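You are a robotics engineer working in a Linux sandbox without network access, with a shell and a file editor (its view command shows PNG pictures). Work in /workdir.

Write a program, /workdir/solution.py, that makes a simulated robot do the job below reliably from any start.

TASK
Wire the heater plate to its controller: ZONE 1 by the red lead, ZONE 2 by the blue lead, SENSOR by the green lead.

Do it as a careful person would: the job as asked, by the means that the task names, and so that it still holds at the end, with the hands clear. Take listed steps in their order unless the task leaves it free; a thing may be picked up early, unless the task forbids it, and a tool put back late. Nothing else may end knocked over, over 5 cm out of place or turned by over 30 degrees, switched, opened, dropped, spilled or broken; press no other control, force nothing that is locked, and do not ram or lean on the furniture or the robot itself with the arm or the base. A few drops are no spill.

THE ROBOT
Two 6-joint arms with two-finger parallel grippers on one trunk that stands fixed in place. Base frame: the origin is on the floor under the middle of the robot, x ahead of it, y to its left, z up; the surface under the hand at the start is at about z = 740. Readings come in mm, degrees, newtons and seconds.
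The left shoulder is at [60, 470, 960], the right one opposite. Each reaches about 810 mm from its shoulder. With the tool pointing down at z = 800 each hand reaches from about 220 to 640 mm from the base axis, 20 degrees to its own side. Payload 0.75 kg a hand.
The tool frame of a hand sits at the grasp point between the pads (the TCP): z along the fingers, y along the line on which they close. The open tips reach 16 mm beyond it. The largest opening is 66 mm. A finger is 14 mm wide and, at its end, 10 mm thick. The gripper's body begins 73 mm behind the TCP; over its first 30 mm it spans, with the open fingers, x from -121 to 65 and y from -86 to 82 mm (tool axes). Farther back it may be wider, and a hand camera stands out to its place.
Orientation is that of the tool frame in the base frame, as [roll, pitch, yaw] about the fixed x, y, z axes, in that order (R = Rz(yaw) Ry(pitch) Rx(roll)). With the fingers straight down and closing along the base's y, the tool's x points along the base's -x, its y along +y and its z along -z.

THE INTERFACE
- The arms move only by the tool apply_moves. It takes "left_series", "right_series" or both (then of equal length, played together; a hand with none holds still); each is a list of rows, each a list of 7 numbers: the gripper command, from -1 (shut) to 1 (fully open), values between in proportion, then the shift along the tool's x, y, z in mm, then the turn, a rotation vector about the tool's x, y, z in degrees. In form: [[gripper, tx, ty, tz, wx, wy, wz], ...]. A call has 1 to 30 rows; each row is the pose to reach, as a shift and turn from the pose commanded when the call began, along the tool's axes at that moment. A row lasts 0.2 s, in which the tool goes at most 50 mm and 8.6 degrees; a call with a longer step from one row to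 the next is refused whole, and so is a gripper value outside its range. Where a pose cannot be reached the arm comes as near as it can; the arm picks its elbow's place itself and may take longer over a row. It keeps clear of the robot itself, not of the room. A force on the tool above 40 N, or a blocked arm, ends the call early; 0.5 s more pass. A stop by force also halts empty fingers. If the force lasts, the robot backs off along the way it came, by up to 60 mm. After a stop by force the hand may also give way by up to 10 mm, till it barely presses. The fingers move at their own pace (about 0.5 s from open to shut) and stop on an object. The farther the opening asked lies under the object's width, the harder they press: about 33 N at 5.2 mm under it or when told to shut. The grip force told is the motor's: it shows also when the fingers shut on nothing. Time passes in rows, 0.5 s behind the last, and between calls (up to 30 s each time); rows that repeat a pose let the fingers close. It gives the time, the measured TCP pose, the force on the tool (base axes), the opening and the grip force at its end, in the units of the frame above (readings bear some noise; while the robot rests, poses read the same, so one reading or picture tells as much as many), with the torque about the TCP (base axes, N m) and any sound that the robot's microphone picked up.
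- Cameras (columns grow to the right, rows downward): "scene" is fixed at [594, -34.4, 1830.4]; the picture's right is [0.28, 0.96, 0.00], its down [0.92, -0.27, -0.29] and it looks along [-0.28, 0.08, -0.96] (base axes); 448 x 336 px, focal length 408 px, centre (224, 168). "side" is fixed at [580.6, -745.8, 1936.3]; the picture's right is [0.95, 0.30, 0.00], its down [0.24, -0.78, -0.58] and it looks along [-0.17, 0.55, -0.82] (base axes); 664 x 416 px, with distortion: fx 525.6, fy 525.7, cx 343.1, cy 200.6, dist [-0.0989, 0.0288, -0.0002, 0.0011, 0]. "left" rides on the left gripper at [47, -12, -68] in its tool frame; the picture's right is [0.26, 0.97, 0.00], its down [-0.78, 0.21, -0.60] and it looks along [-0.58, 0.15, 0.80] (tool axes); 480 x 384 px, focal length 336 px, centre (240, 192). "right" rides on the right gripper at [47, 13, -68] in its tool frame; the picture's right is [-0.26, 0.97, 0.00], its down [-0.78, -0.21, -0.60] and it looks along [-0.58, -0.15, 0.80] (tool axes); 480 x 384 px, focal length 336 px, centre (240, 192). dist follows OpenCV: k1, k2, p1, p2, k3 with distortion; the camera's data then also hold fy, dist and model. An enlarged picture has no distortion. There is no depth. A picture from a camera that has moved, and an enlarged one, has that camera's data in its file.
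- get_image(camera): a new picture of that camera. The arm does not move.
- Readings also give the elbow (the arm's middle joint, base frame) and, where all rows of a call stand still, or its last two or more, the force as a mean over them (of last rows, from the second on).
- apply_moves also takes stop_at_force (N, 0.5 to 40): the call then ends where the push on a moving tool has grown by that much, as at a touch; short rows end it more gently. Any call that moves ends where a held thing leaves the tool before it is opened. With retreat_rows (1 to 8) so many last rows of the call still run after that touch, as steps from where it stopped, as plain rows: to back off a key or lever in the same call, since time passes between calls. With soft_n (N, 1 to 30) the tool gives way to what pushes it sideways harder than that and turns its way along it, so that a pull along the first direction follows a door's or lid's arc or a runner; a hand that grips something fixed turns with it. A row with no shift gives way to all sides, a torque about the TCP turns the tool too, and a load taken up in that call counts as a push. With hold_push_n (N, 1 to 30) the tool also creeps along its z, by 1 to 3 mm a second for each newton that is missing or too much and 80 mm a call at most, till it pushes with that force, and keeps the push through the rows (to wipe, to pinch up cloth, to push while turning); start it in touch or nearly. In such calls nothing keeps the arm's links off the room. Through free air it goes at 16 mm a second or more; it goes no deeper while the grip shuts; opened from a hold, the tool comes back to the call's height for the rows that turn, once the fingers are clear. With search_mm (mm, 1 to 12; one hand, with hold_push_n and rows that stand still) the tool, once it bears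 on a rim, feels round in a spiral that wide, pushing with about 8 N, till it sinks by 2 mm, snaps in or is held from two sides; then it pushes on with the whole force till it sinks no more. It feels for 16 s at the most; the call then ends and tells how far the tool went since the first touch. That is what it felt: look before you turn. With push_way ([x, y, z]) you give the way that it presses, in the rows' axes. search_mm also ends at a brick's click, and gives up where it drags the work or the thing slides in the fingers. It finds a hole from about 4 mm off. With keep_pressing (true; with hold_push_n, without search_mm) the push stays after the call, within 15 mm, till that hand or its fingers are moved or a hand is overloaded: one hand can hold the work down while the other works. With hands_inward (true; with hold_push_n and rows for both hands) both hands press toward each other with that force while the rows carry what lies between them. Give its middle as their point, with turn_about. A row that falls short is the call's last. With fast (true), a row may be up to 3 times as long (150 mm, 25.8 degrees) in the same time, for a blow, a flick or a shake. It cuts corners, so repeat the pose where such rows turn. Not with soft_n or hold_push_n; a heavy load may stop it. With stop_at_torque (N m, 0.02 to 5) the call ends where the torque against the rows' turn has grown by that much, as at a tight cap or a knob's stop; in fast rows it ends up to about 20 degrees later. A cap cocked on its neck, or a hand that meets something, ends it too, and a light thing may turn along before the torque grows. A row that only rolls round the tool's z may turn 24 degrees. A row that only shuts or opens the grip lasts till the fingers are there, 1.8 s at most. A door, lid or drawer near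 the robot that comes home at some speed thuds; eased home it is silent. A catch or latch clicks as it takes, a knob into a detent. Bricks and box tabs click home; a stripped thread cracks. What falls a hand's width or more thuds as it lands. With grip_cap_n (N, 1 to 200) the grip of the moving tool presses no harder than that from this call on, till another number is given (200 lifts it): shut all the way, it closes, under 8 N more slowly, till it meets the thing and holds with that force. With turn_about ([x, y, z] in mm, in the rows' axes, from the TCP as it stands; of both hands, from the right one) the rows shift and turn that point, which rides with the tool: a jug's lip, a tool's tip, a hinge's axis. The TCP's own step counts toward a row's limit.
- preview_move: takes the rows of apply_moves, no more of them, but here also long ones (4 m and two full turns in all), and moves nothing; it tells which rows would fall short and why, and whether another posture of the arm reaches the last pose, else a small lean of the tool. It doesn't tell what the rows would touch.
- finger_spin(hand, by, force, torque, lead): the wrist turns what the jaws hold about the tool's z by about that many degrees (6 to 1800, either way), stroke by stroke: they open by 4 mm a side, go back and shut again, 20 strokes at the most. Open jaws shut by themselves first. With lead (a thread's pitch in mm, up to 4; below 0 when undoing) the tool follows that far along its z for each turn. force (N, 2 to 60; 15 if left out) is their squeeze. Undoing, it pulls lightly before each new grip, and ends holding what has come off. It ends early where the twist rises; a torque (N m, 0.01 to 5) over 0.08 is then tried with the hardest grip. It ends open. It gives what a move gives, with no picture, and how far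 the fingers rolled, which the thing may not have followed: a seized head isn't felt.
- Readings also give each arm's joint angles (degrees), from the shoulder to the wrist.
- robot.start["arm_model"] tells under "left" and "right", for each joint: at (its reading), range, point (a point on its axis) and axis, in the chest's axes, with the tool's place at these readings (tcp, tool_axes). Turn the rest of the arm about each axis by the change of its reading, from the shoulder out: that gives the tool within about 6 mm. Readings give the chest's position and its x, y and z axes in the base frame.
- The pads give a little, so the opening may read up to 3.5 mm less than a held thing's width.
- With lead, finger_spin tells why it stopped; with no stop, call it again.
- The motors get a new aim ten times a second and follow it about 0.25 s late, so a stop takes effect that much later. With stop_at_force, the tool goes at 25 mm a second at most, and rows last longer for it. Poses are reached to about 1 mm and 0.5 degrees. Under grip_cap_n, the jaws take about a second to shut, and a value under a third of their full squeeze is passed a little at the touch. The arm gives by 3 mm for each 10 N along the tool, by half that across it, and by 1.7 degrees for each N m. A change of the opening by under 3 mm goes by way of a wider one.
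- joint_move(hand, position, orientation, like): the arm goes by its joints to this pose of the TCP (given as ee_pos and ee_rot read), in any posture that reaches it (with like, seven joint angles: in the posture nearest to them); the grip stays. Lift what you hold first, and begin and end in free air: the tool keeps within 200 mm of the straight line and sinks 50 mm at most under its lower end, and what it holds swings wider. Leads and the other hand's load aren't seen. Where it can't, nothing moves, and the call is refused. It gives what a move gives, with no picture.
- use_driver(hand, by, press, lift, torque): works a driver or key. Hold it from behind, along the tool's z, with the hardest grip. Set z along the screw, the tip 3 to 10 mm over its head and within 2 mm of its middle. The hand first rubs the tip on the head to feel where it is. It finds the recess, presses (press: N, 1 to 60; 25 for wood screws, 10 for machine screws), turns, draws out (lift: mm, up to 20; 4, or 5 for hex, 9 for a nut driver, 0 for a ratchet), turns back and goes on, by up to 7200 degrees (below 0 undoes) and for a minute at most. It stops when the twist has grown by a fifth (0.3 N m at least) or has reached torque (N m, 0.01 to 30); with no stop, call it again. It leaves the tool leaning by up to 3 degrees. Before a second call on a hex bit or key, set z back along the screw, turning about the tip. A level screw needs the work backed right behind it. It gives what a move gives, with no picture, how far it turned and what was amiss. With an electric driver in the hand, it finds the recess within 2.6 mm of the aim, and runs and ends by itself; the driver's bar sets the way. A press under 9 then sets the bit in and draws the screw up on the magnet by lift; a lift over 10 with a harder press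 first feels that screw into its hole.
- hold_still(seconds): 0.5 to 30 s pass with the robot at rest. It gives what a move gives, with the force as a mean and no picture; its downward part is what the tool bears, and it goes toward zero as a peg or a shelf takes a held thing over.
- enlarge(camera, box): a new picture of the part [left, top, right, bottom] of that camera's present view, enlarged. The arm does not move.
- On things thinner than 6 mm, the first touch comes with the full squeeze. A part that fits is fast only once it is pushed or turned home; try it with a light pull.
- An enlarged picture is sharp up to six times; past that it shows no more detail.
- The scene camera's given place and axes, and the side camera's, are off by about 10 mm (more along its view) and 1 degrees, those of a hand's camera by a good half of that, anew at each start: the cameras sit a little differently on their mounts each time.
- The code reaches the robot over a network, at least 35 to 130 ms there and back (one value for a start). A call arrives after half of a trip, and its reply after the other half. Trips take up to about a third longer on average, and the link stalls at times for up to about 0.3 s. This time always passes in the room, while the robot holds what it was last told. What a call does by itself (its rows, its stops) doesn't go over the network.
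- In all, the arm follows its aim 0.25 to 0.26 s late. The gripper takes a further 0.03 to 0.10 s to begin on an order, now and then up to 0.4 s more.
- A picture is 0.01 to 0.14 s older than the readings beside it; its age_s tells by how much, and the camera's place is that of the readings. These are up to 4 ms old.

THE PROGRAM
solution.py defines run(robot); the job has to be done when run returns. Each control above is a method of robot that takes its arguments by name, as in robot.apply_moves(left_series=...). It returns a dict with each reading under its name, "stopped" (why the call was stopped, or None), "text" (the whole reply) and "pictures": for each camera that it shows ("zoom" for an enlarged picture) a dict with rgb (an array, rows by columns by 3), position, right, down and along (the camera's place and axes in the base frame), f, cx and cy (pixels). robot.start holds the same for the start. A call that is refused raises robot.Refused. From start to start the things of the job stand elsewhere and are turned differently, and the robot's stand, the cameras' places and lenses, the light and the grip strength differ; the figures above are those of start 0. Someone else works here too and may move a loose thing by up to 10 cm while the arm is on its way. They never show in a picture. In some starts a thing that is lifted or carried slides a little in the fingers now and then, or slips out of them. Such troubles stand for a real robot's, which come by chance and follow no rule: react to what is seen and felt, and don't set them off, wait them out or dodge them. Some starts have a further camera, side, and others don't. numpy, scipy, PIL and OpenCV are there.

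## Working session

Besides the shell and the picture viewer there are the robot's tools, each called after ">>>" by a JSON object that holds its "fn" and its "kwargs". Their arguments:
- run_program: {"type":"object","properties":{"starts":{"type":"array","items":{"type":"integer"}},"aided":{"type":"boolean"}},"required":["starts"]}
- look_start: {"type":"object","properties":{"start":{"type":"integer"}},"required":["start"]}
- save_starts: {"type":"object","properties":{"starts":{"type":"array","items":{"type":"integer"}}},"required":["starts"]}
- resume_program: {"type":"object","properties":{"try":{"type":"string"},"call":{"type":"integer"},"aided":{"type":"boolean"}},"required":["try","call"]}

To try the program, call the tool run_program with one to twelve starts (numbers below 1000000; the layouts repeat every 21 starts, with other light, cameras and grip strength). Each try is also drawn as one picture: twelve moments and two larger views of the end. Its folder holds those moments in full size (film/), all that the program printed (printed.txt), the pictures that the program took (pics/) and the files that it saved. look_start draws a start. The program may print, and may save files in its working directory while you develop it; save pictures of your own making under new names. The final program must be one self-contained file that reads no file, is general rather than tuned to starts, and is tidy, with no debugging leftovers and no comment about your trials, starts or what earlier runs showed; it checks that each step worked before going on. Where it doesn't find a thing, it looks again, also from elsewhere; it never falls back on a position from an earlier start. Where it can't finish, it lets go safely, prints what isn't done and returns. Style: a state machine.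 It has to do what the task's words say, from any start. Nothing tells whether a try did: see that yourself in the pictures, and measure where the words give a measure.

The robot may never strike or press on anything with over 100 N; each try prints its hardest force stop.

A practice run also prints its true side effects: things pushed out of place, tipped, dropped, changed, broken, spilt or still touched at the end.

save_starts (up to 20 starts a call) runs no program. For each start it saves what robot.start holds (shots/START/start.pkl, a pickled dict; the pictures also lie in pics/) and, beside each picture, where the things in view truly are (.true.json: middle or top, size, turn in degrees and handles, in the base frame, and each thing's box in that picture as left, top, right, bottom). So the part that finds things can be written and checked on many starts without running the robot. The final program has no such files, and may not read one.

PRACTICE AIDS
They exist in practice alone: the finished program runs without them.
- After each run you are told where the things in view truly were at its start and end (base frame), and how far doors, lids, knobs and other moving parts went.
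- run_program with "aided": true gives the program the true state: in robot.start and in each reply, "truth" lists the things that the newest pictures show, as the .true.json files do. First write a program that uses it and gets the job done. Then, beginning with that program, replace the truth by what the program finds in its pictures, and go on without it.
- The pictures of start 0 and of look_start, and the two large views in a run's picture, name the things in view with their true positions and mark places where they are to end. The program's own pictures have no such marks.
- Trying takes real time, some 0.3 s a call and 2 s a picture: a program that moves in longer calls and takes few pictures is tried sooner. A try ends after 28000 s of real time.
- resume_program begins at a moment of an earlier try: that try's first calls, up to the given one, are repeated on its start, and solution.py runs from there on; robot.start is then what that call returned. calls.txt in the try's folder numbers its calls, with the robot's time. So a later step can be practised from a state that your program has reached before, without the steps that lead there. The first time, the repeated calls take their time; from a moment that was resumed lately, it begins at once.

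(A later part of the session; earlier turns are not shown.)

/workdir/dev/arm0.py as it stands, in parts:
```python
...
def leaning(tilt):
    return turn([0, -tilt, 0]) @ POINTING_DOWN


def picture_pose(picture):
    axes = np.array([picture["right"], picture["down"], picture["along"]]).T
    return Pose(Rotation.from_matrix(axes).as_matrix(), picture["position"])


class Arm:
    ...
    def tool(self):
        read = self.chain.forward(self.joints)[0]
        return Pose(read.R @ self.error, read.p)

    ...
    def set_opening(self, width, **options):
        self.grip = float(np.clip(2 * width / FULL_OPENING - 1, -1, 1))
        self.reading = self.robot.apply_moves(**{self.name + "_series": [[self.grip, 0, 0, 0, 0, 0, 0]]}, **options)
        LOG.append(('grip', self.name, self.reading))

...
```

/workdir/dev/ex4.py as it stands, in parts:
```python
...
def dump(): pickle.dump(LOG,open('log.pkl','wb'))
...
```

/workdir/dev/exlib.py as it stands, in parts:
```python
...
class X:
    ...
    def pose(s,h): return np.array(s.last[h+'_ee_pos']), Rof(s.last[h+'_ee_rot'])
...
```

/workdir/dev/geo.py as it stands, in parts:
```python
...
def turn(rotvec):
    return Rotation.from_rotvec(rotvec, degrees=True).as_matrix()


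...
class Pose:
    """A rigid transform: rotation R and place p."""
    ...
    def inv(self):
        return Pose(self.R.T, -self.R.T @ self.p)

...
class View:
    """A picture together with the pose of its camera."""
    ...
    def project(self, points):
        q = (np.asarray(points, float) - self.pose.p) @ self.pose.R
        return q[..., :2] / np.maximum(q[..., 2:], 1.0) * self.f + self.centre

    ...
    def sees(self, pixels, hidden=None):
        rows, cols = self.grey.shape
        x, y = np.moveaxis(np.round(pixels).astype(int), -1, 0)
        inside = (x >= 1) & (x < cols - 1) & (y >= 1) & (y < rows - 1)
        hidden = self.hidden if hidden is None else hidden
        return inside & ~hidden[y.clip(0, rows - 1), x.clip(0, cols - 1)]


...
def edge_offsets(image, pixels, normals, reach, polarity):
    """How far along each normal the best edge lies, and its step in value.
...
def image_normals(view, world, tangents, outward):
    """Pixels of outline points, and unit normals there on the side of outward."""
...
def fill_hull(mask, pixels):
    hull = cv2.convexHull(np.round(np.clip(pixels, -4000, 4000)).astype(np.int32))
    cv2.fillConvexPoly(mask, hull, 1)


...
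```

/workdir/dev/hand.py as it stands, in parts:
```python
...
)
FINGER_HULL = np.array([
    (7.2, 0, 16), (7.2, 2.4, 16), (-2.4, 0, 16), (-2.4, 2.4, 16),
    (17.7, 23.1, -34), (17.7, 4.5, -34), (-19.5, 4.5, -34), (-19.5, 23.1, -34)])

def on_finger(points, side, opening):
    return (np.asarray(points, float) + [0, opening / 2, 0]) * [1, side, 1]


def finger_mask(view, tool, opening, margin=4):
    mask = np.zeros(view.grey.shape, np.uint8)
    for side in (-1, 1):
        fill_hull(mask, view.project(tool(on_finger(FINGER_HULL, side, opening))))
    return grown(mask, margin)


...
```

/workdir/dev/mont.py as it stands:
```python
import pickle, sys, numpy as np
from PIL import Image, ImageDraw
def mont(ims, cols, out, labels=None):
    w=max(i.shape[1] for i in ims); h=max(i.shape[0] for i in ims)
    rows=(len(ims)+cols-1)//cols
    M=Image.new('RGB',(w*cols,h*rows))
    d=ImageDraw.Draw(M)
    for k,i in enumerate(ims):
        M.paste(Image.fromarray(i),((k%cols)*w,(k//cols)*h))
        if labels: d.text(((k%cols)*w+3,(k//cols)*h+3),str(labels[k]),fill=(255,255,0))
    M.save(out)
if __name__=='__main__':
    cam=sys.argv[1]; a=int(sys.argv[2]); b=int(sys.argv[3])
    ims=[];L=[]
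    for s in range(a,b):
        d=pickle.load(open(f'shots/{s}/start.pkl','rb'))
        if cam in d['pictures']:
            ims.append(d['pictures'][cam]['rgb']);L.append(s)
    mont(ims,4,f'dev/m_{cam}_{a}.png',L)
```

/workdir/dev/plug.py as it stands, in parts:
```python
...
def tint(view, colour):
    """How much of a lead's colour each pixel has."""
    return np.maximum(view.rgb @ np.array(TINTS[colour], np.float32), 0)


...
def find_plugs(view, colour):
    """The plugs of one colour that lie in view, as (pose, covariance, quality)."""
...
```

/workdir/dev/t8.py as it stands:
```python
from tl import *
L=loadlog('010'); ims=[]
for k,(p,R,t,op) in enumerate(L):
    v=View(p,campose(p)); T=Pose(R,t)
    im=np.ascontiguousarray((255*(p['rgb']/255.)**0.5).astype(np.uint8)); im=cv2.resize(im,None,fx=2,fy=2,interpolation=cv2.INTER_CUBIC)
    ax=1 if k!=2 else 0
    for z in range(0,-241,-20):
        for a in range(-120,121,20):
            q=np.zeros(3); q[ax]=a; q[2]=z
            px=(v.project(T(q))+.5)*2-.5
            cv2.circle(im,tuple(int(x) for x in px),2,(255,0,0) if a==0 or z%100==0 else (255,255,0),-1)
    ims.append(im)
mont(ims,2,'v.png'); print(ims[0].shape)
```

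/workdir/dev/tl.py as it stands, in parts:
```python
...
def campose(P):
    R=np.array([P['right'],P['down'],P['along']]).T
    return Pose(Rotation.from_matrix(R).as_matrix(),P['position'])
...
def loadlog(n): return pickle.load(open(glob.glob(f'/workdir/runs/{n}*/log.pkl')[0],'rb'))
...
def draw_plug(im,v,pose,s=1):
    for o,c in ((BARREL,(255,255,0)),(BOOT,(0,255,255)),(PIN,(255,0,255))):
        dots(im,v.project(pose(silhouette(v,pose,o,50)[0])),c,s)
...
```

View /workdir/dev/v.png

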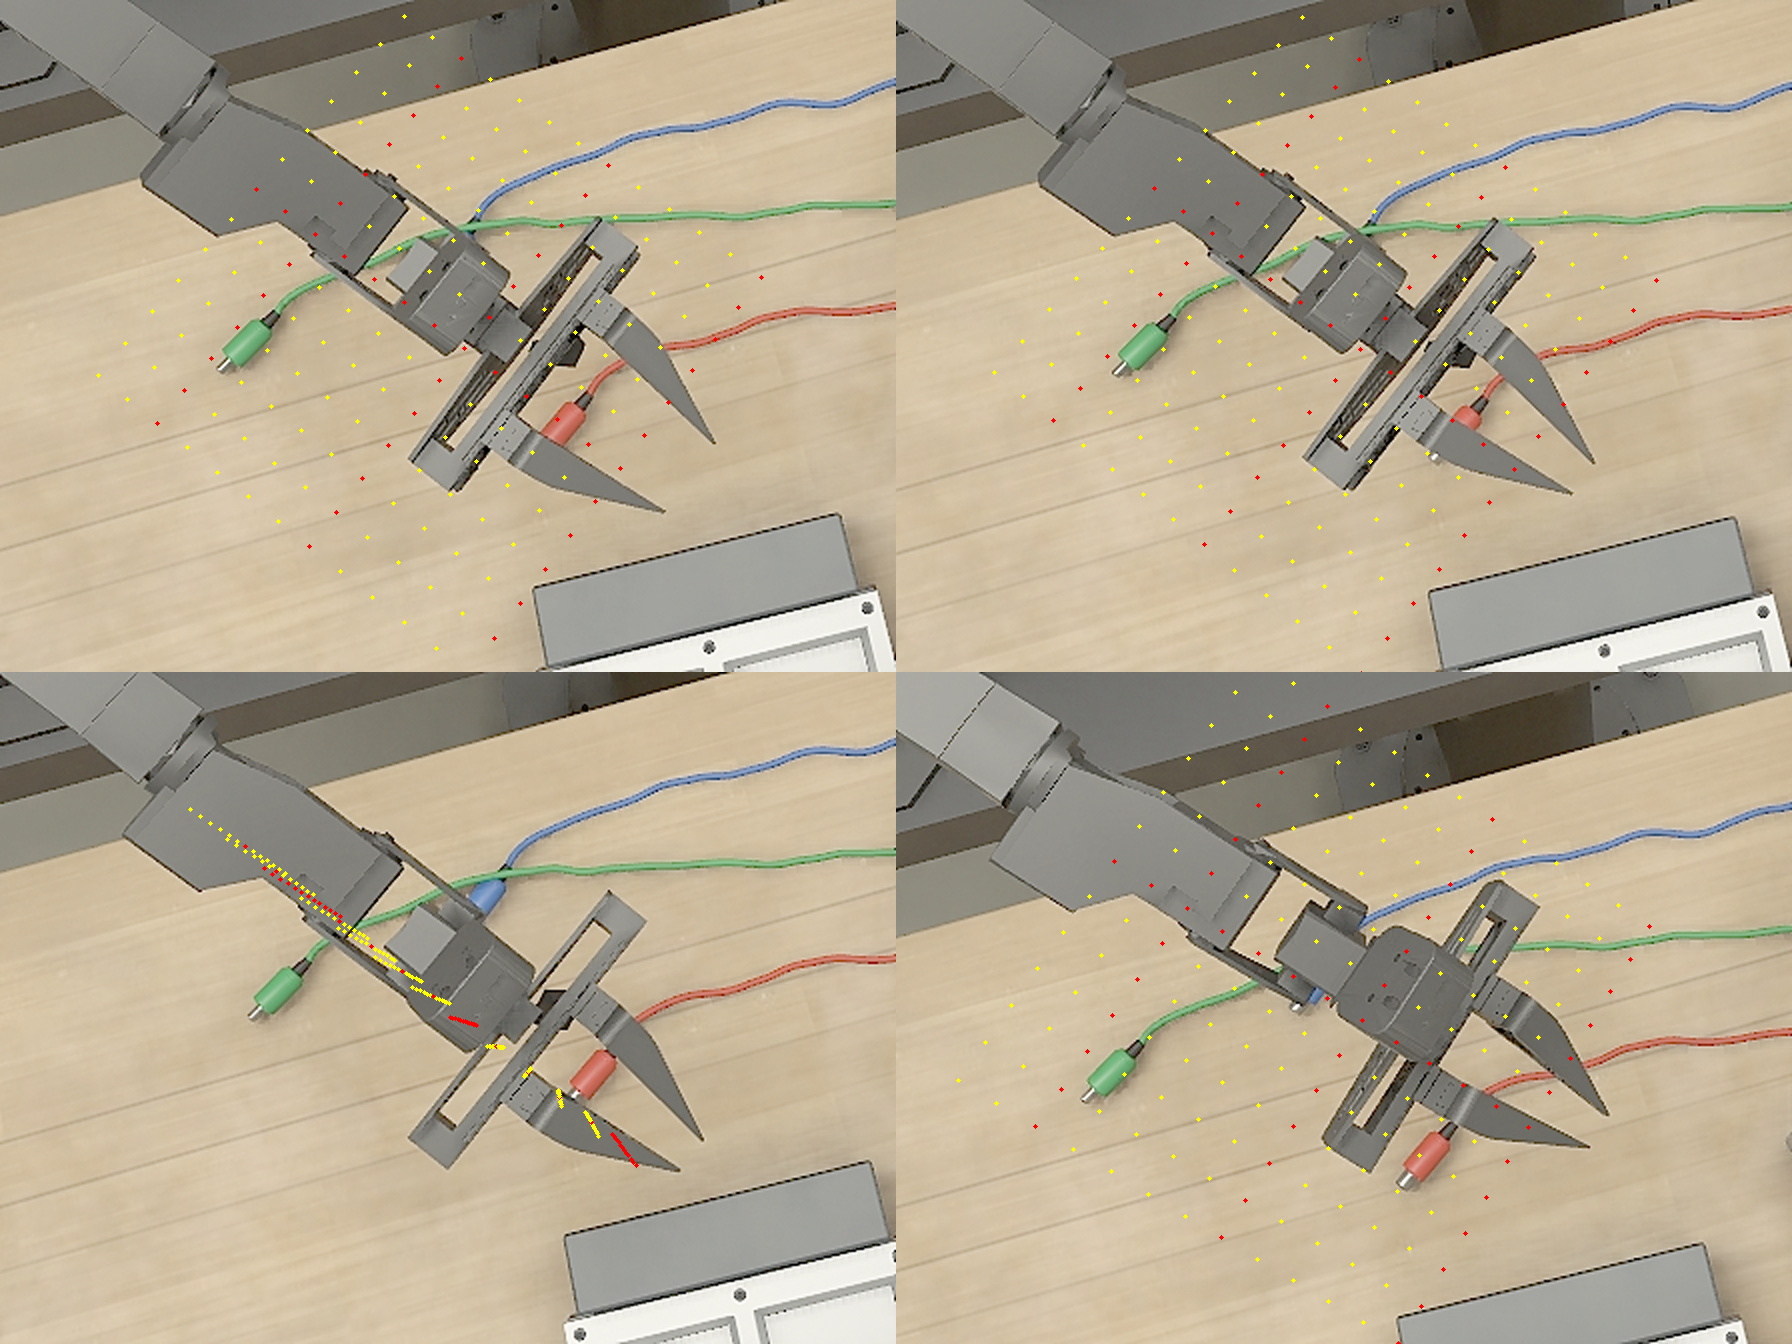

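```bash
cd /workdir; cat > dev/ex6.py <<'EOF'
import pickle
def run(robot):
    R=Arm(robot,'right'); out=[]
    P=robot.start['pictures']['scene']; S=View(P,picture_pose(P))
    R.set_opening(17)
    for roll,yaw in ((90,0),(-90,0),(45,0)):
        T=Pose(turn([0,0,yaw])@turn([roll,0,0])@leaning(90),(600,-60,1050))
        R.reading=robot.joint_move(hand='right',position=list(map(float,T.p)),orientation=list(map(float,Rotation.from_matrix(T.R).as_euler('xyz',degrees=True))))
        print(R.joints,R.reading['stopped'])
        c=S.project(R.tool((0,0,-110)))
        p=robot.enlarge(camera='scene',box=[float(x) for x in (c[0]-110,c[1]-90,c[0]+110,c[1]+90)])['pictures']['zoom']
        out.append((p,R.tool.R,R.tool.p,17))
    pickle.dump(out,open('log.pkl','wb'))
EOF
cd dev; cat geo.py hand.py plug.py face.py kin.py arm0.py ex6.py > ../solution.py
```

```text
(no output)
```

>>> {"fn": "run_program", "kwargs": {"starts": [0], "aided": true}}

```text
start 0: the program ran to its end; ended at 12 s after 7 calls; force stops 0; side effects: none; picture: runs/011_start0/film.png
truly, at the start (base frame, mm): red lead middle [464.0, 121.0, 744.0]; red plug middle [530.0, 389.0, 749.0], turned -46.0 degrees; red plug middle [475.0, -154.0, 749.0], turned -146.0 degrees; blue lead middle [299.0, 73.0, 744.0]; blue plug middle [342.0, 346.0, 749.0], turned -41.0 degrees; blue plug middle [335.0, -200.0, 749.0], turned -141.0 degrees; green lead middle [353.0, -79.0, 748.0]; green plug middle [435.0, 186.0, 749.0], turned -48.0 degrees; green plug middle [358.0, -354.0, 749.0], turned -148.0 degrees; heat controller middle [583.0, 199.0, 805.0], turned -78.0 degrees
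truly, at the end (base frame, mm): red lead middle [464.0, 121.0, 744.0]; red plug middle [530.0, 389.0, 749.0], turned -46.0 degrees; red plug middle [475.0, -154.0, 749.0], turned -146.0 degrees; blue lead middle [299.0, 73.0, 744.0]; blue plug middle [342.0, 346.0, 749.0], turned -41.0 degrees; blue plug middle [335.0, -200.0, 749.0], turned -141.0 degrees; green lead middle [353.0, -79.0, 748.0]; green plug middle [435.0, 186.0, 749.0], turned -48.0 degrees; green plug middle [358.0, -354.0, 749.0], turned -148.0 degrees; heater plate middle [689.0, -97.0, 781.0], turned -93.0 degrees; heat controller middle [583.0, 199.0, 805.0], turned -78.0 degrees
[ 50.4  42.2  65.8  76.7 -51.5  21.5] None
[  50.4   42.7   65.    77.1  -52.3 -159. ] None
[ 50.4  42.7  65.1  76.8 -52.3 -23.9] None
```

```bash
cd /workdir/dev; sed -i "s/'010'/'011'/; s/ax=1 if k!=2 else 0/ax=0/; s/enumerate(L)/enumerate(L[:2])/" t8.py; python3 t8.py
```

```text
(672, 896, 3)
```

View /workdir/dev/v.png

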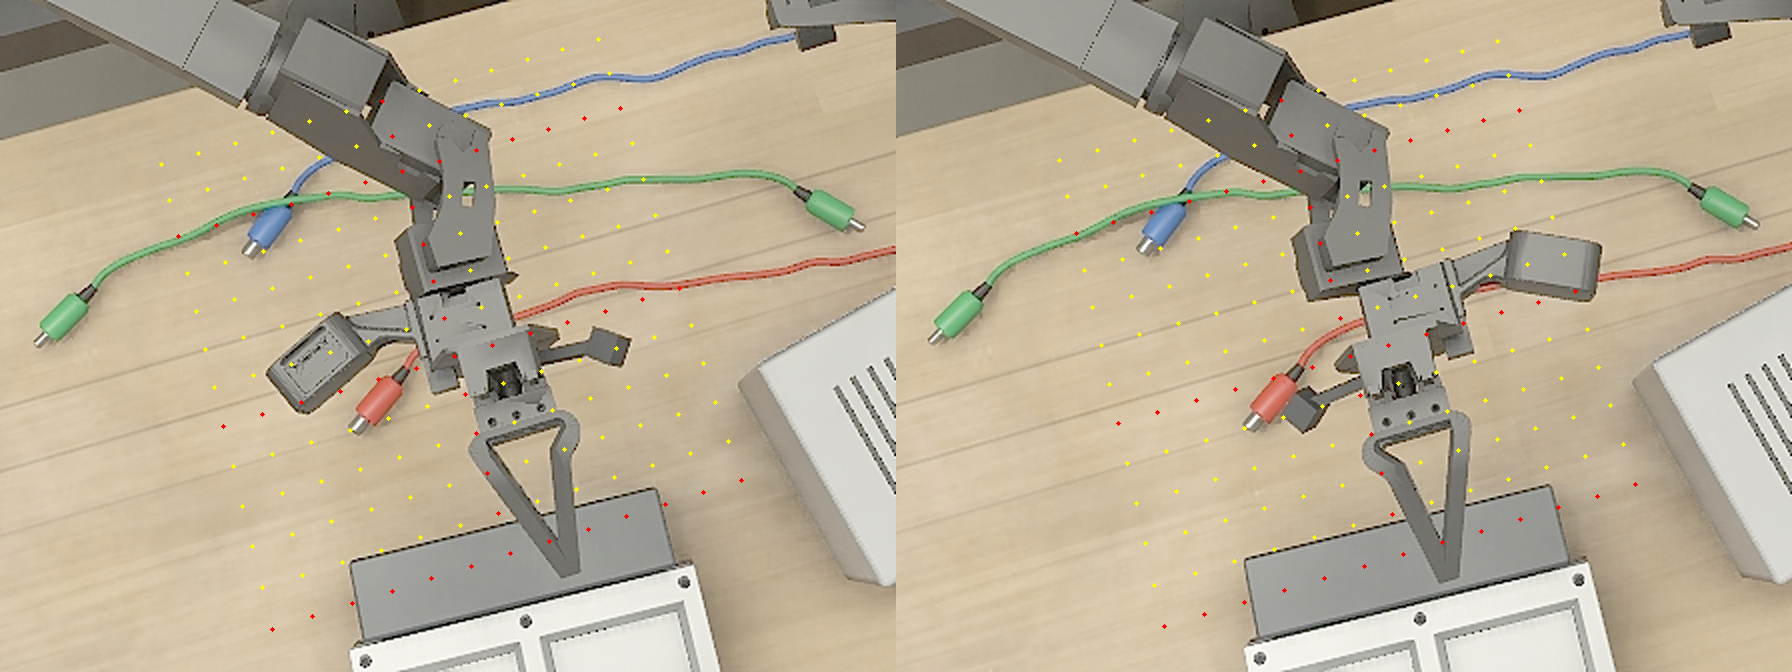

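```bash
cd /workdir/dev; cat exlib.py | head -40; cat > t9.py <<'EOF'
from tl import *
lay=pickle.load(open('lay.pkl','rb'))
ims=[]
for s in range(21):
    d=pickle.load(open(f'/workdir/shots/{s}/start.pkl','rb')); P=d['pictures']['scene']; v=View(P,campose(P))
    px=v.project(np.array([p for p,y in lay[s]['plugs'].values()]))
    # top view
    X,Y=np.meshgrid(np.arange(760,180,-2.6),np.arange(600,-600,-2.6),indexing='ij')
    m=v.project(np.stack([X,Y,0*X+745],-1)).astype(np.float32)
    ims.append(cv2.remap(P['rgb'],m,None,cv2.INTER_CUBIC))
    print(s,P['position'],P['f'],P['rgb'].shape,'dist' in P,len(px),v.sees(px).all(),[ (k[0][0]+k[1][0],int(p[0]),int(p[1])) for k,(p,y) in lay[s]['plugs'].items()])
mont(ims,4,'v.png',list(range(21)))
EOF
python3 t9.py
```

```text
import numpy as np, json, os, sys, pickle, time
from scipy.spatial.transform import Rotation as Rot
np.set_printoptions(precision=2, suppress=True, linewidth=200)
def Rof(rpy): return Rot.from_euler('xyz', rpy, degrees=True).as_matrix()
def tool_R(yaw, tilt):
    return Rot.from_euler('z', yaw, degrees=True).as_matrix() @ Rot.from_euler('y', -tilt, degrees=True).as_matrix() @ np.diag([-1.,1,-1])
class X:
    def __init__(s, robot):
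        s.r=robot; s.last=robot.start; s.g={'left':1.,'right':1.}; s.log=[]
    def pose(s,h): return np.array(s.last[h+'_ee_pos']), Rof(s.last[h+'_ee_rot'])
    def keep(s,r,tag=''):
        s.last=r; s.log.append((tag,{k:v for k,v in r.items()})); return r
    def rows(s,h,p,R,step=30,rstep=6):
        p0,R0=s.pose(h)
        d=R0.T@(np.array(p)-p0); w=Rot.from_matrix(R0.T@R).as_rotvec(degrees=True)
        n=int(max(1,np.ceil(np.linalg.norm(d)/step),np.ceil(np.linalg.norm(w)/rstep)))
        return [[s.g[h],*(d*k/n),*(w*k/n)] for k in range(1,n+1)]
    def go(s,tag='',step=30,kw={},**t):
        rows={h:s.rows(h,*v,step=step) for h,v in t.items()}
        n=max(len(v) for v in rows.values())
        a={h+'_series':[[float(x) for x in q] for q in v+[v[-1]]*(n-len(v))] for h,v in rows.items()}
        r=s.keep(s.r.apply_moves(**a,**kw),tag)
        for h,v in t.items():
            p,R=s.pose(h)
            print(tag,h,'t',r['time_s'],'err',p-v[0],Rot.from_matrix(R@v[1].T).as_rotvec(degrees=True),'F',r[h+'_wrist_force'],'q',r[h+'_joint angles'],r['stopped'],list(r.get('pictures',{})))
        return r
    def save(s):
        pickle.dump(s.log,open('log.pkl','wb'))
def project(P,pts):
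    q=(np.atleast_2d(pts)-P['position'])@np.array([P['right'],P['down'],P['along']]).T
    return q[:,:2]/q[:,2:]*P['f']+[P['cx'],P['cy']]
def thing(r,name,near=None):
    c=[t for t in r['truth'] if t['name']==name]
    if near is not None: c.sort(key=lambda t:np.linalg.norm(np.array(t['centre'])-near))
    return c[0] if c else None
def dirv(yaw): return np.array([np.cos(np.radians(yaw)),np.sin(np.radians(yaw)),0])
def pic(x,h,tag=''):
    r=x.r.get_image(camera=h); x.log.append((tag,dict(r,state={k:v for k,v in x.last.items() if k not in('pictures','truth')}))); return r
def zoom(x,h,box,tag=''):
    r=x.r.enlarge(camera=h,box=[float(b) for b in box]); x.log.append((tag,dict(r,state={k:v for k,v in x.last.items() if k not in('pictures','truth')}))); return r
0 [ 594.   -34.4 1830.4] 408.4 (336, 448, 3) False 6 True [('rl', 541, 400), ('rr', 483, -167), ('bl', 352, 358), ('br', 345, -212), ('gl', 446, 196), ('gr', 366, -367)]
1 [  53.3 -835.8 1082.4] 431.7 (336, 448, 3) False 6 True [('rl', 603, 313), ('rr', 514, -249), ('bl', 410, 320), ('br', 343, -245), ('gl', 280, 247), ('gr', 292, -323)]
2 [ 145.9  845.9 1206.8] 373.5 (336, 448, 3) False 6 True [('rl', 462, 268), ('rr', 489, -301), ('bl', 386, 335), ('br', 387, -235), ('gl', 295, 365), ('gr', 300, -204)]
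3 [ 372.  -771.3 1124.5] 379.0 (336, 448, 3) False 6 True [('rl', 463, 395), ('rr', 490, -173), ('bl', 469, 292), ('br', 393, -271), ('gl', 270, 312), ('gr', 330, -255)]
4 [ 336.5 -780.5 1176.2] 378.0 (336, 448, 3) False 6 True [('rl', 456, 297), ('rr', 468, -272), ('bl', 447, 375), ('br', 524, -189), ('gl', 309, 310), ('gr', 309, -260)]
5 [ 532.3    2.  2184.1] 461.6 (336, 448, 3) False 6 True [('rl', 294, 499), ('rr', 416, -57), ('bl', 477, 276), ('br', 406, -288), ('gl', 328, 397), ('gr', 288, -170)]
6 [ 279.8  832.9 1420.5] 404.2 (336, 448, 3) False 6 True [('rl', 465, 454), ('rr', 458, -116), ('bl', 453, 312), ('br', 384, -252), ('gl', 330, 405), ('gr', 298, -163)]
7 [ 248.7  771.4 1512.8] 405.3 (336, 448, 3) False 6 True [('rl', 461, 327), ('rr', 507, -240), ('bl', 322, 439), ('br', 316, -126), ('gl', 300, 306), ('gr', 354, -259)]
8 [  76.3 -863.1 1198.9] 439.9 (336, 448, 3) False 6 True [('rl', 589, 329), ('rr', 489, -231), ('bl', 382, 307), ('br', 413, -261), ('gl', 320, 158), ('gr', 425, -402)]
9 [  63.9 -870.6 1123.3] 443.8 (336, 448, 3) False 6 True [('rl', 460, 230), ('rr', 545, -331), ('bl', 386, 235), ('br', 387, -335), ('gl', 277, 257), ('gr', 289, -312)]
10 [ 497.5   76.3 1866.9] 368.0 (336, 448, 3) False 6 True [('rl', 464, 198), ('rr', 525, -369), ('bl', 383, 389), ('br', 348, -178), ('gl', 292, 214), ('gr', 328, -353)]
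11 [  -1.4  738.1 1356.7] 392.5 (336, 448, 3) False 6 True [('rl', 474, 414), ('rr', 455, -155), ('bl', 437, 335), ('br', 437, -235), ('gl', 356, 380), ('gr', 352, -189)]
12 [ 279.2 -672.2 1207.4] 363.2 (336, 448, 3) False 6 True [('rl', 541, 503), ('rr', 504, -65), ('bl', 483, 427), ('br', 558, -137), ('gl', 350, 380), ('gr', 350, -190)]
13 [ 292.7 -594.3 1451.4] 361.2 (336, 448, 3) False 6 True [('rl', 441, 434), ('rr', 391, -134), ('bl', 296, 470), ('br', 325, -98), ('gl', 304, 390), ('gr', 291, -178)]
14 [ 267.7  841.6 1397. ] 373.6 (336, 448, 3) False 6 True [('rl', 344, 460), ('rr', 454, -99), ('bl', 387, 385), ('br', 387, -185), ('gl', 318, 384), ('gr', 277, -183)]
15 [ 374.1  762.5 1414. ] 389.4 (336, 448, 3) False 6 True [('rl', 552, 358), ('rr', 551, -212), ('bl', 437, 285), ('br', 437, -285), ('gl', 333, 312), ('gr', 343, -258)]
16 [ 188.3 -947.4 1117.2] 431.4 (336, 448, 3) False 6 True [('rl', 421, 286), ('rr', 452, -282), ('bl', 490, 147), ('br', 517, -422), ('gl', 352, 233), ('gr', 306, -334)]
17 [  63.6 -381.6 2156.2] 461.6 (336, 448, 3) False 6 True [('rl', 354, 462), ('rr', 451, -99), ('bl', 442, 215), ('br', 535, -346), ('gl', 375, 353), ('gr', 306, -211)]
18 [ 402.8  710.7 1524.7] 393.1 (336, 448, 3) False 6 True [('rl', 458, 401), ('rr', 374, -162), ('bl', 451, 212), ('br', 442, -357), ('gl', 310, 270), ('gr', 274, -298)]
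19 [  17.   181.3 1744.9] 387.6 (336, 448, 3) False 6 True [('rl', 392, 439), ('rr', 445, -128), ('bl', 387, 335), ('br', 387, -235), ('gl', 282, 366), ('gr', 269, -203)]
20 [ 359.8 -195.3 1783.8] 365.9 (336, 448, 3) False 6 True [('rl', 432, 359), ('rr', 388, -208), ('bl', 474, 257), ('br', 427, -311), ('gl', 288, 293), ('gr', 288, -276)]
```

View /workdir/dev/v.png

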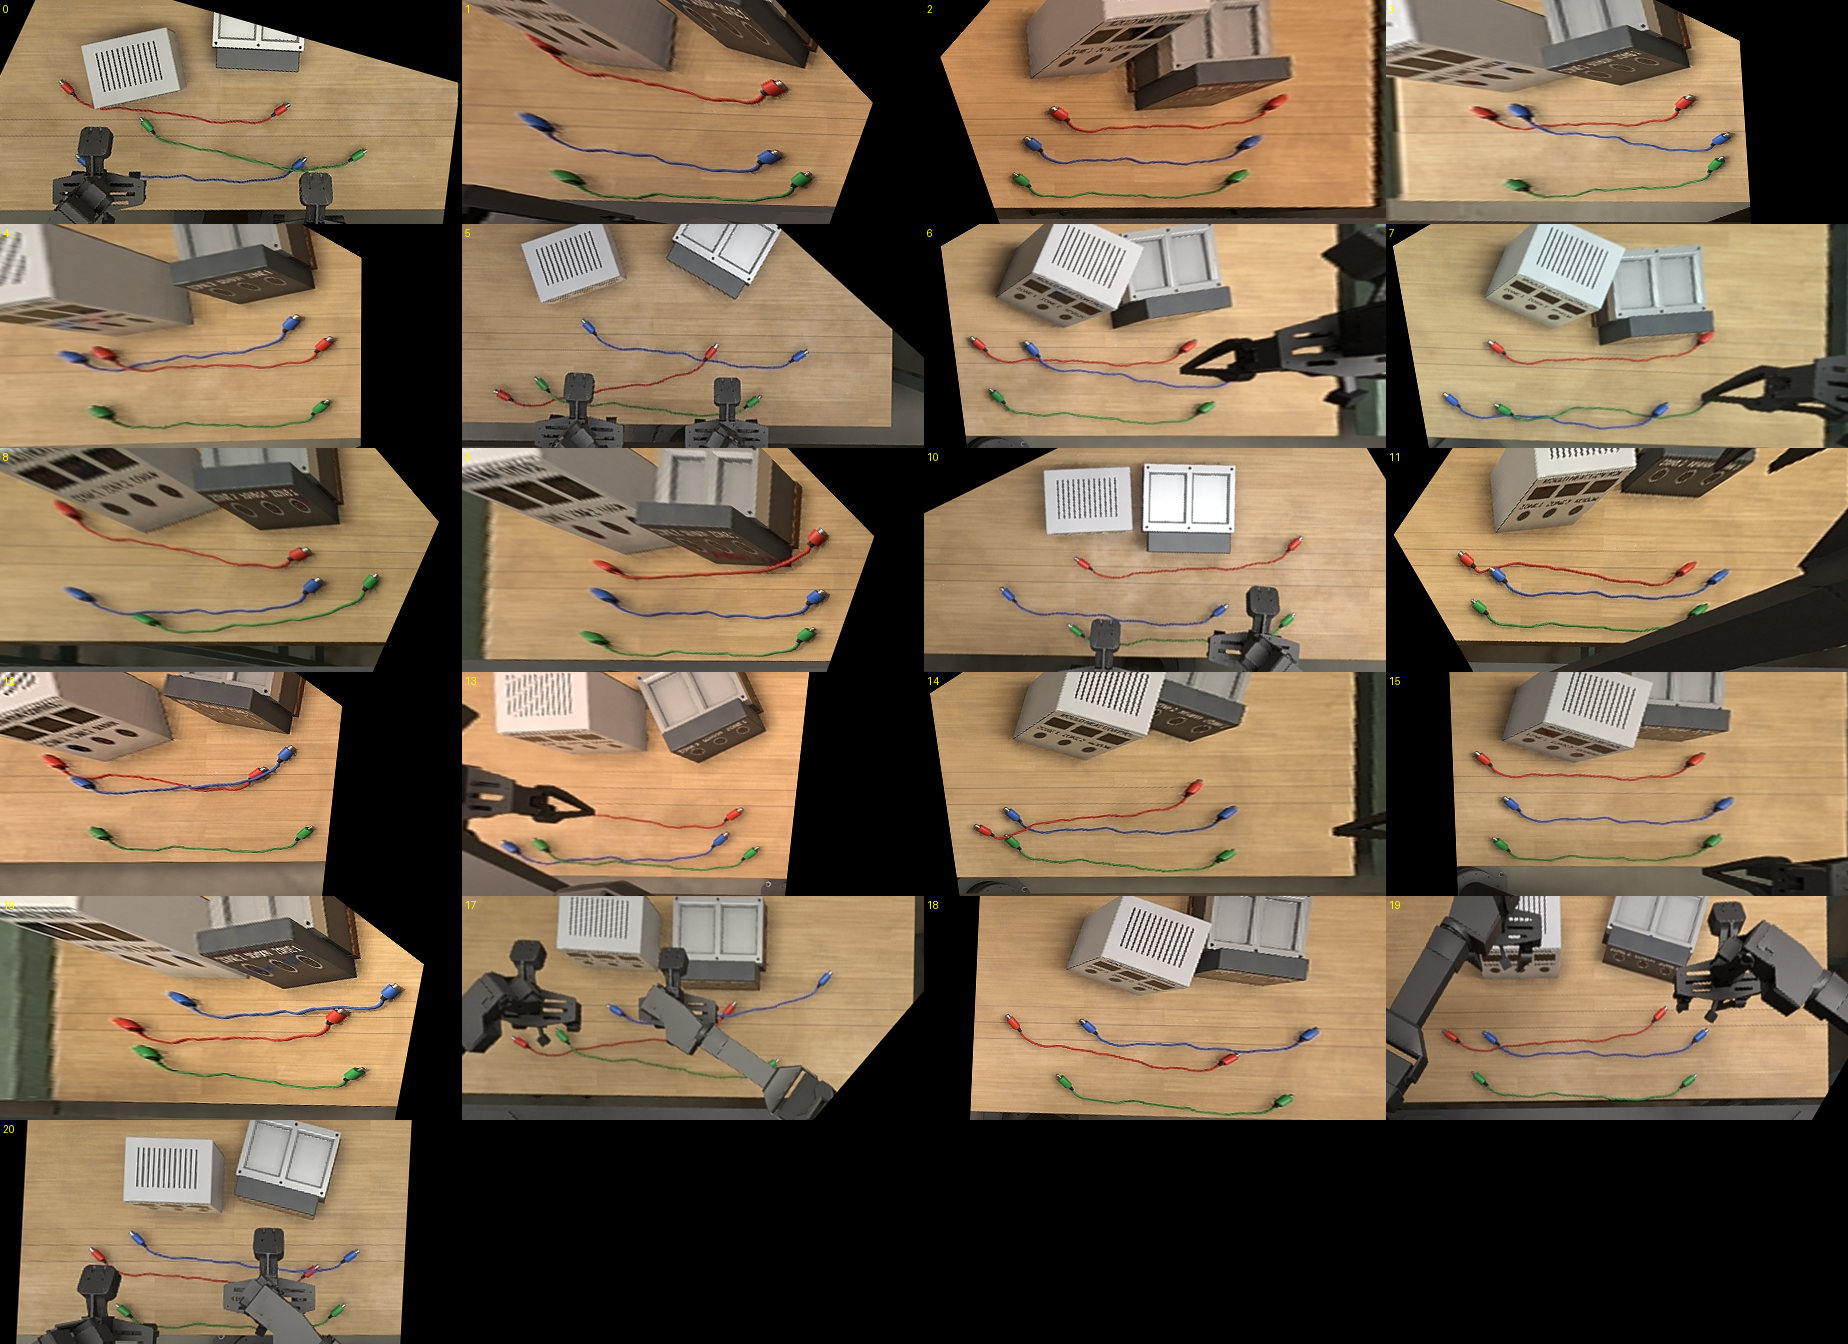

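```bash
cd /workdir/dev; python3 - <<'EOF'
import re
s=open('hand.py').read()
a=s.index('FINGER_HULL = '); b=s.index('def on_finger')
s=s[:a]+'''FINGER_TIP = ((7.2, 0, 16), (7.2, 2.4, 16), (-2.4, 0, 16), (-2.4, 2.4, 16))
FINGER_WAIST = ((17.7, 23.1, -34), (17.7, 4.0, -34), (-19.5, 4.0, -34), (-19.5, 23.1, -34))
FINGER_ROOT = tuple((x, y, z) for x, z in ((23.5, -44), (23.5, -58), (-26, -44), (-26, -58)) for y in (5, 27))


'''+s[b:]
s=s.replace('''    for side in (-1, 1):
        fill_hull(mask, view.project(tool(on_finger(FINGER_HULL, side, opening))))
''','''    for side, part in itertools.product((-1, 1), (FINGER_TIP, FINGER_ROOT)):
        fill_hull(mask, view.project(tool(on_finger(FINGER_WAIST + part, side, opening))))
''')
open('hand.py','w').write(s)
EOF
cat > t10.py <<'EOF'
from tl import *
L=loadlog('008'); ims=[]
pics=[(h,d) for k,h,d in L if k=='pic']
for i in (0,5,6,7,14,20,21,23):
    h,d=pics[i]; T=Pose(*d['tool']); v=View(d['picture'],T@Pose(*d['mount']))
    m=finger_mask(v,T,d['state'][h+'_grip_width'],0)
    im=np.ascontiguousarray((255*(d['picture']['rgb']/255.)**0.6).astype(np.uint8))
    im[m^(cv2.erode(m.astype(np.uint8),np.ones((3,3)))>0)]=(0,255,255); ims.append(im)
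mont(ims,4,'v.png')
EOF
python3 t10.py
```

```text
(no output)
```

View /workdir/dev/v.png

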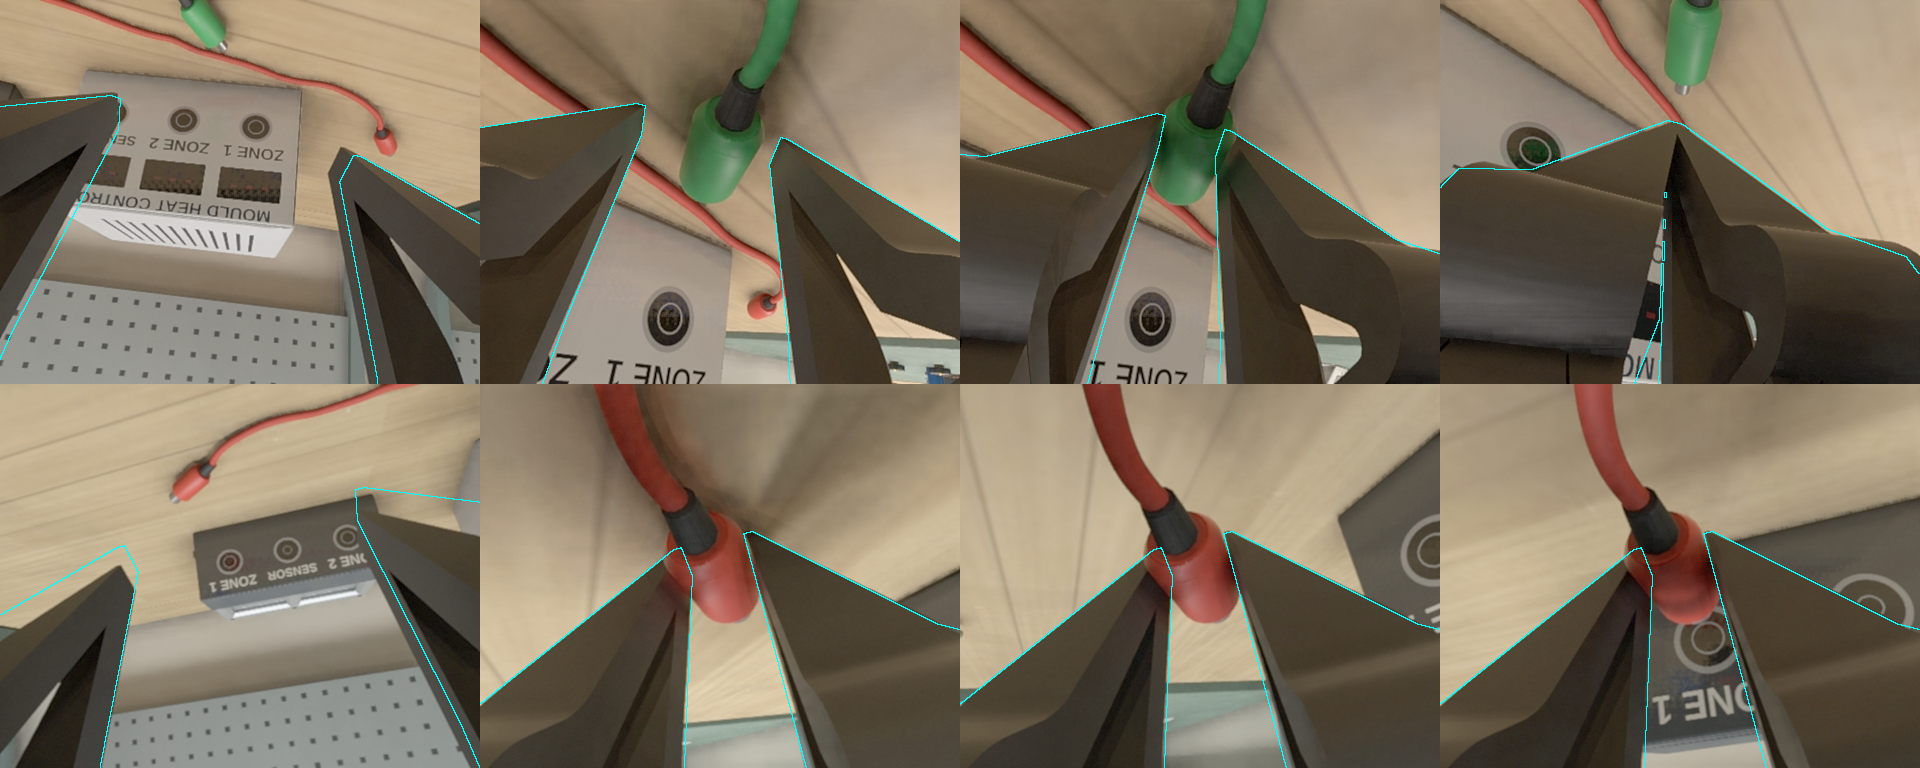

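```bash
cd /workdir/dev; cat > t11.py <<'EOF'
from tl import *
L=loadlog('008'); ims=[]
pics=[(h,d) for k,h,d in L if k=='pic']
for i,c in ((3,'green'),(5,'green'),(18,'red'),(19,'red'),(20,'red'),(23,'red')):
    h,d=pics[i]; T=Pose(*d['tool']); v=View(d['picture'],T@Pose(*d['mount']))
    v.hidden=finger_mask(v,T,d['state'][h+'_grip_width'],2)
    if i<20: p=sorted(find_plugs(v,c),key=lambda f:np.linalg.norm(f[0].p-T.p))[0][0]; held=T.inv()@p
    else: p=T@held
    print(d['tag'],held.p)
    s=4; ctr=v.project(p((-22,0,0))).astype(int)
    im=np.ascontiguousarray((255*(d['picture']['rgb']/255.)**0.6).astype(np.uint8)); im=cv2.resize(im,None,fx=s,fy=s,interpolation=cv2.INTER_CUBIC)
    draw_plug(im,v,p,s); im=np.pad(im,((400,400),(400,400),(0,0)))
    ims.append(im[400+ctr[1]*s-340:400+ctr[1]*s+340,400+ctr[0]*s-280:400+ctr[0]*s+280])
mont(ims,3,'v.png')
EOF
python3 t11.py
```

```text
pick [-9.25  2.1  36.74]
down [-14.36   2.9   19.08]
pick [-10.24   0.67  21.65]
down [-12.6   -1.86  17.49]
shut [-12.6   -1.86  17.49]
gap40 [-12.6   -1.86  17.49]
```

View /workdir/dev/v.png

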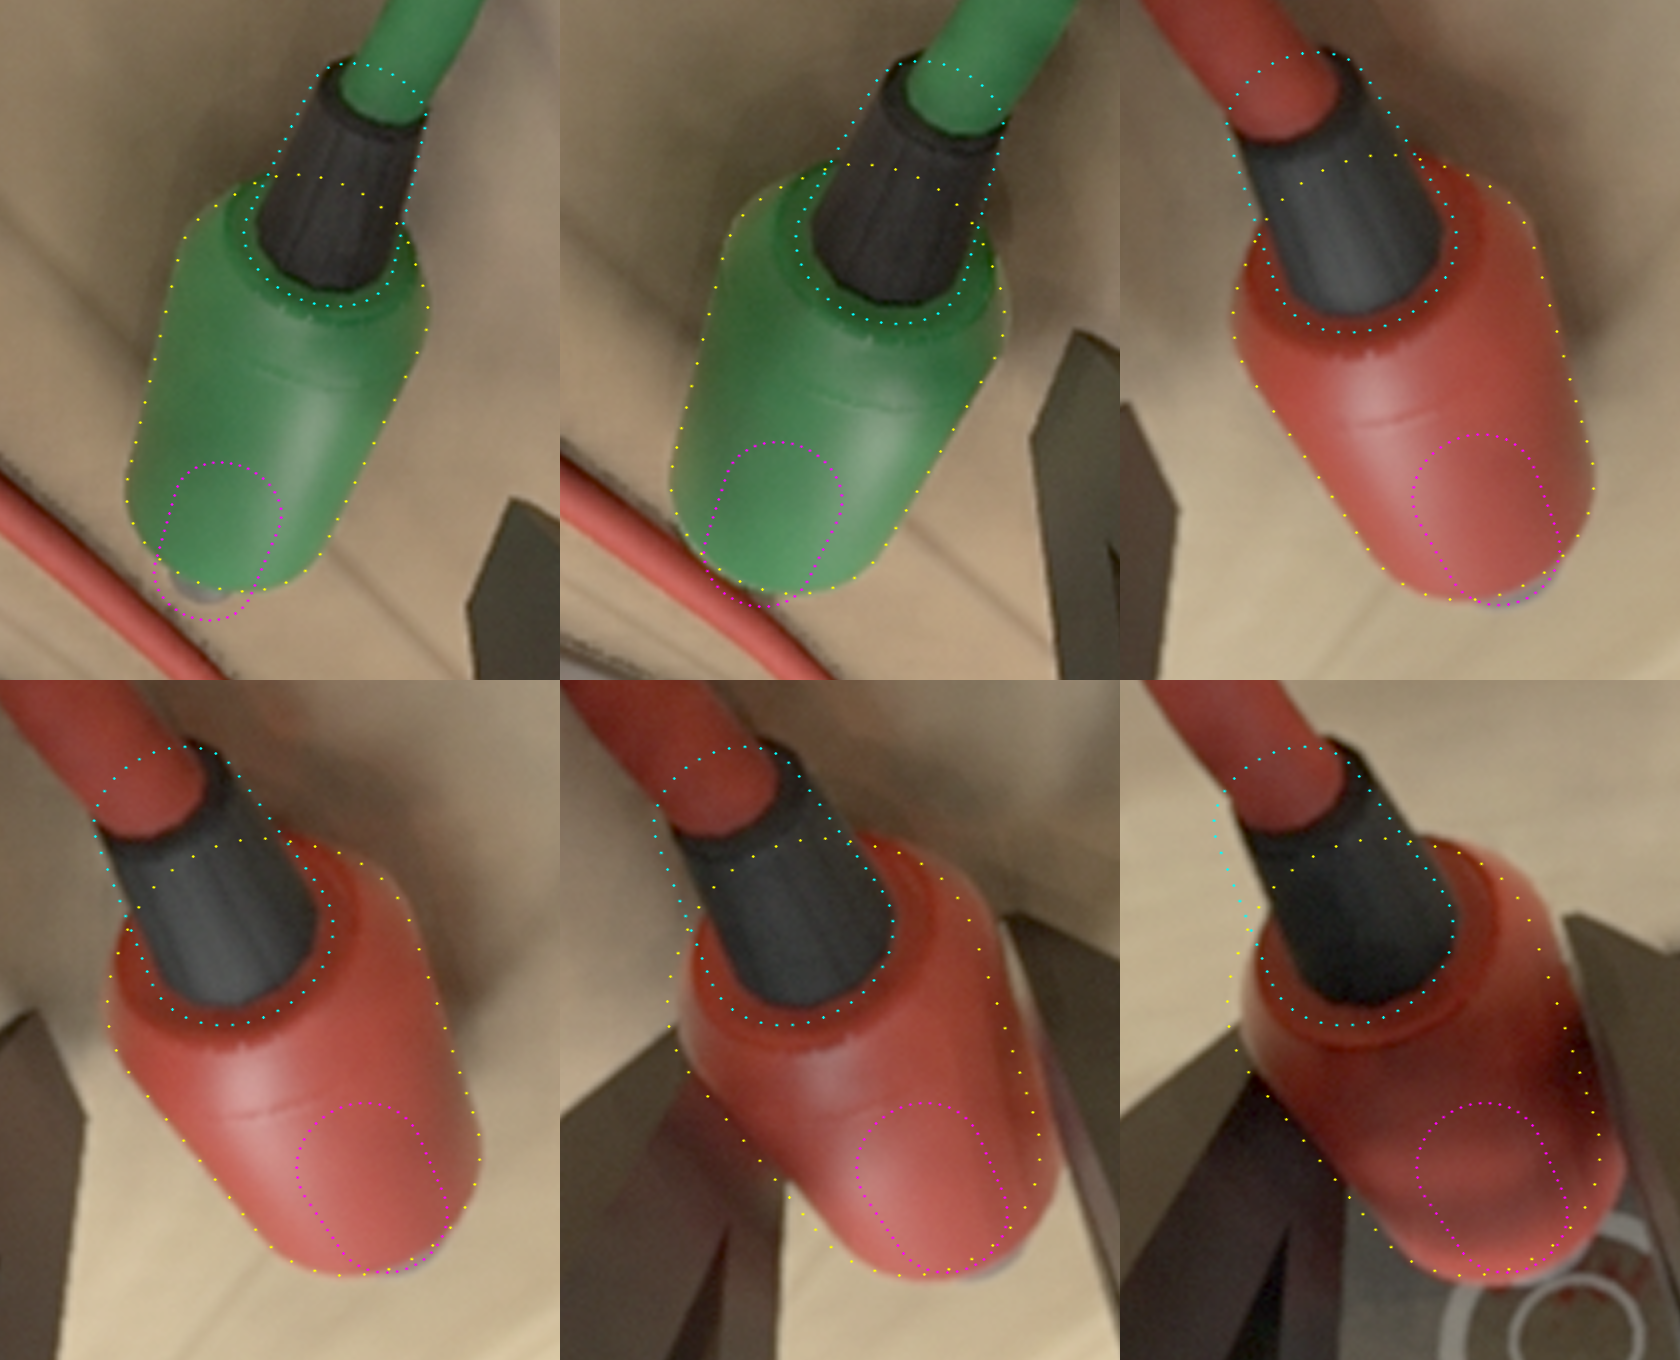

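```bash
cd /workdir/dev; cat > t12.py <<'EOF'
from tl import *
from scipy.optimize import least_squares
D=[]
for n in ('007','008'):
  for k,h,d in loadlog(n):
    if k!='pic' or d['tag'] not in ('pick','down'): continue
    c='green' if h=='left' else 'red'
    T=Pose(*d['tool']); v=View(d['picture'],T@Pose(*d['mount'])); v.hidden=finger_mask(v,T,d['state'][h+'_grip_width'],2)
    F=sorted(find_plugs(v,c),key=lambda f:np.linalg.norm(f[0].p-T.p))
    if not F or np.linalg.norm(F[0][0].p-T.p)>70: continue
    p=F[0][0]; im=tint(v,c); out=[]
    for x,r,pol in ((-32,4.7,1),(-44,3.0,-1)):
        eye=p.inv()(v.pose.p); a=np.arctan2(eye[2],eye[1])+np.radians(np.linspace(-85,85,24))
        rad=np.c_[0*a,np.cos(a),np.sin(a)]; pts=np.array([x,0,0])+r*rad
        px,nm=image_normals(v,p(pts),np.c_[0*a,-np.sin(a),np.cos(a)]@p.R.T,rad@p.R.T)
        o,s=edge_offsets(im,px,nm,6,pol); f=px+o[:,None]*nm
        def res(q):
            return ((v.project(p(np.array([q[0],0,0])+q[1]*rad))-f)*nm).sum(1)
        r=least_squares(res,[x,r],loss='soft_l1'); out+=[*r.x,np.abs(r.fun).mean()]
    print(n,h,np.array(out),np.degrees(p.R[2,0]).round(2)); D.append(out)
print(np.mean(D,0))
EOF
python3 t12.py
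```

```text
007 left [-32.59   4.87   0.14 -44.99   2.38   0.68] -1.12
007 left [-32.55   4.87   0.21 -44.95   2.44   1.07] -1.09
007 left [-32.45   4.93   0.29 -44.79   2.45   1.2 ] -0.61
007 left [-33.05   4.86   0.14 -45.39   2.48   2.19] -1.64
007 right [-32.85   4.87   0.14 -45.15   2.32   0.9 ] -1.2
007 right [-32.32   4.92   0.18 -44.85   2.57   0.99] -0.24
007 right [-32.57   4.93   0.13 -45.05   2.47   0.9 ] -0.67
007 right [-32.52   4.95   0.21 -45.08   2.48   0.76] -0.45
008 left [-32.46   4.88   0.18 -44.88   2.48   0.94] -0.77
008 left [-32.6    4.85   0.23 -45.05   2.44   0.85] -1.06
008 left [-32.28   4.94   0.11 -44.64   2.54   0.91] -0.52
008 left [-32.98   4.95   0.27 -44.78   2.27   2.35] -0.97
008 right [-32.69   4.88   0.17 -45.17   2.49   0.89] -1.1
008 right [-32.33   4.92   0.13 -44.86   2.58   1.01] -0.49
008 right [-32.53   4.93   0.15 -44.96   2.45   0.88] -0.88
008 right [-32.75   4.9    0.15 -45.2    2.28   0.77] -0.96
[-32.6    4.9    0.18 -44.99   2.44   1.08]
```

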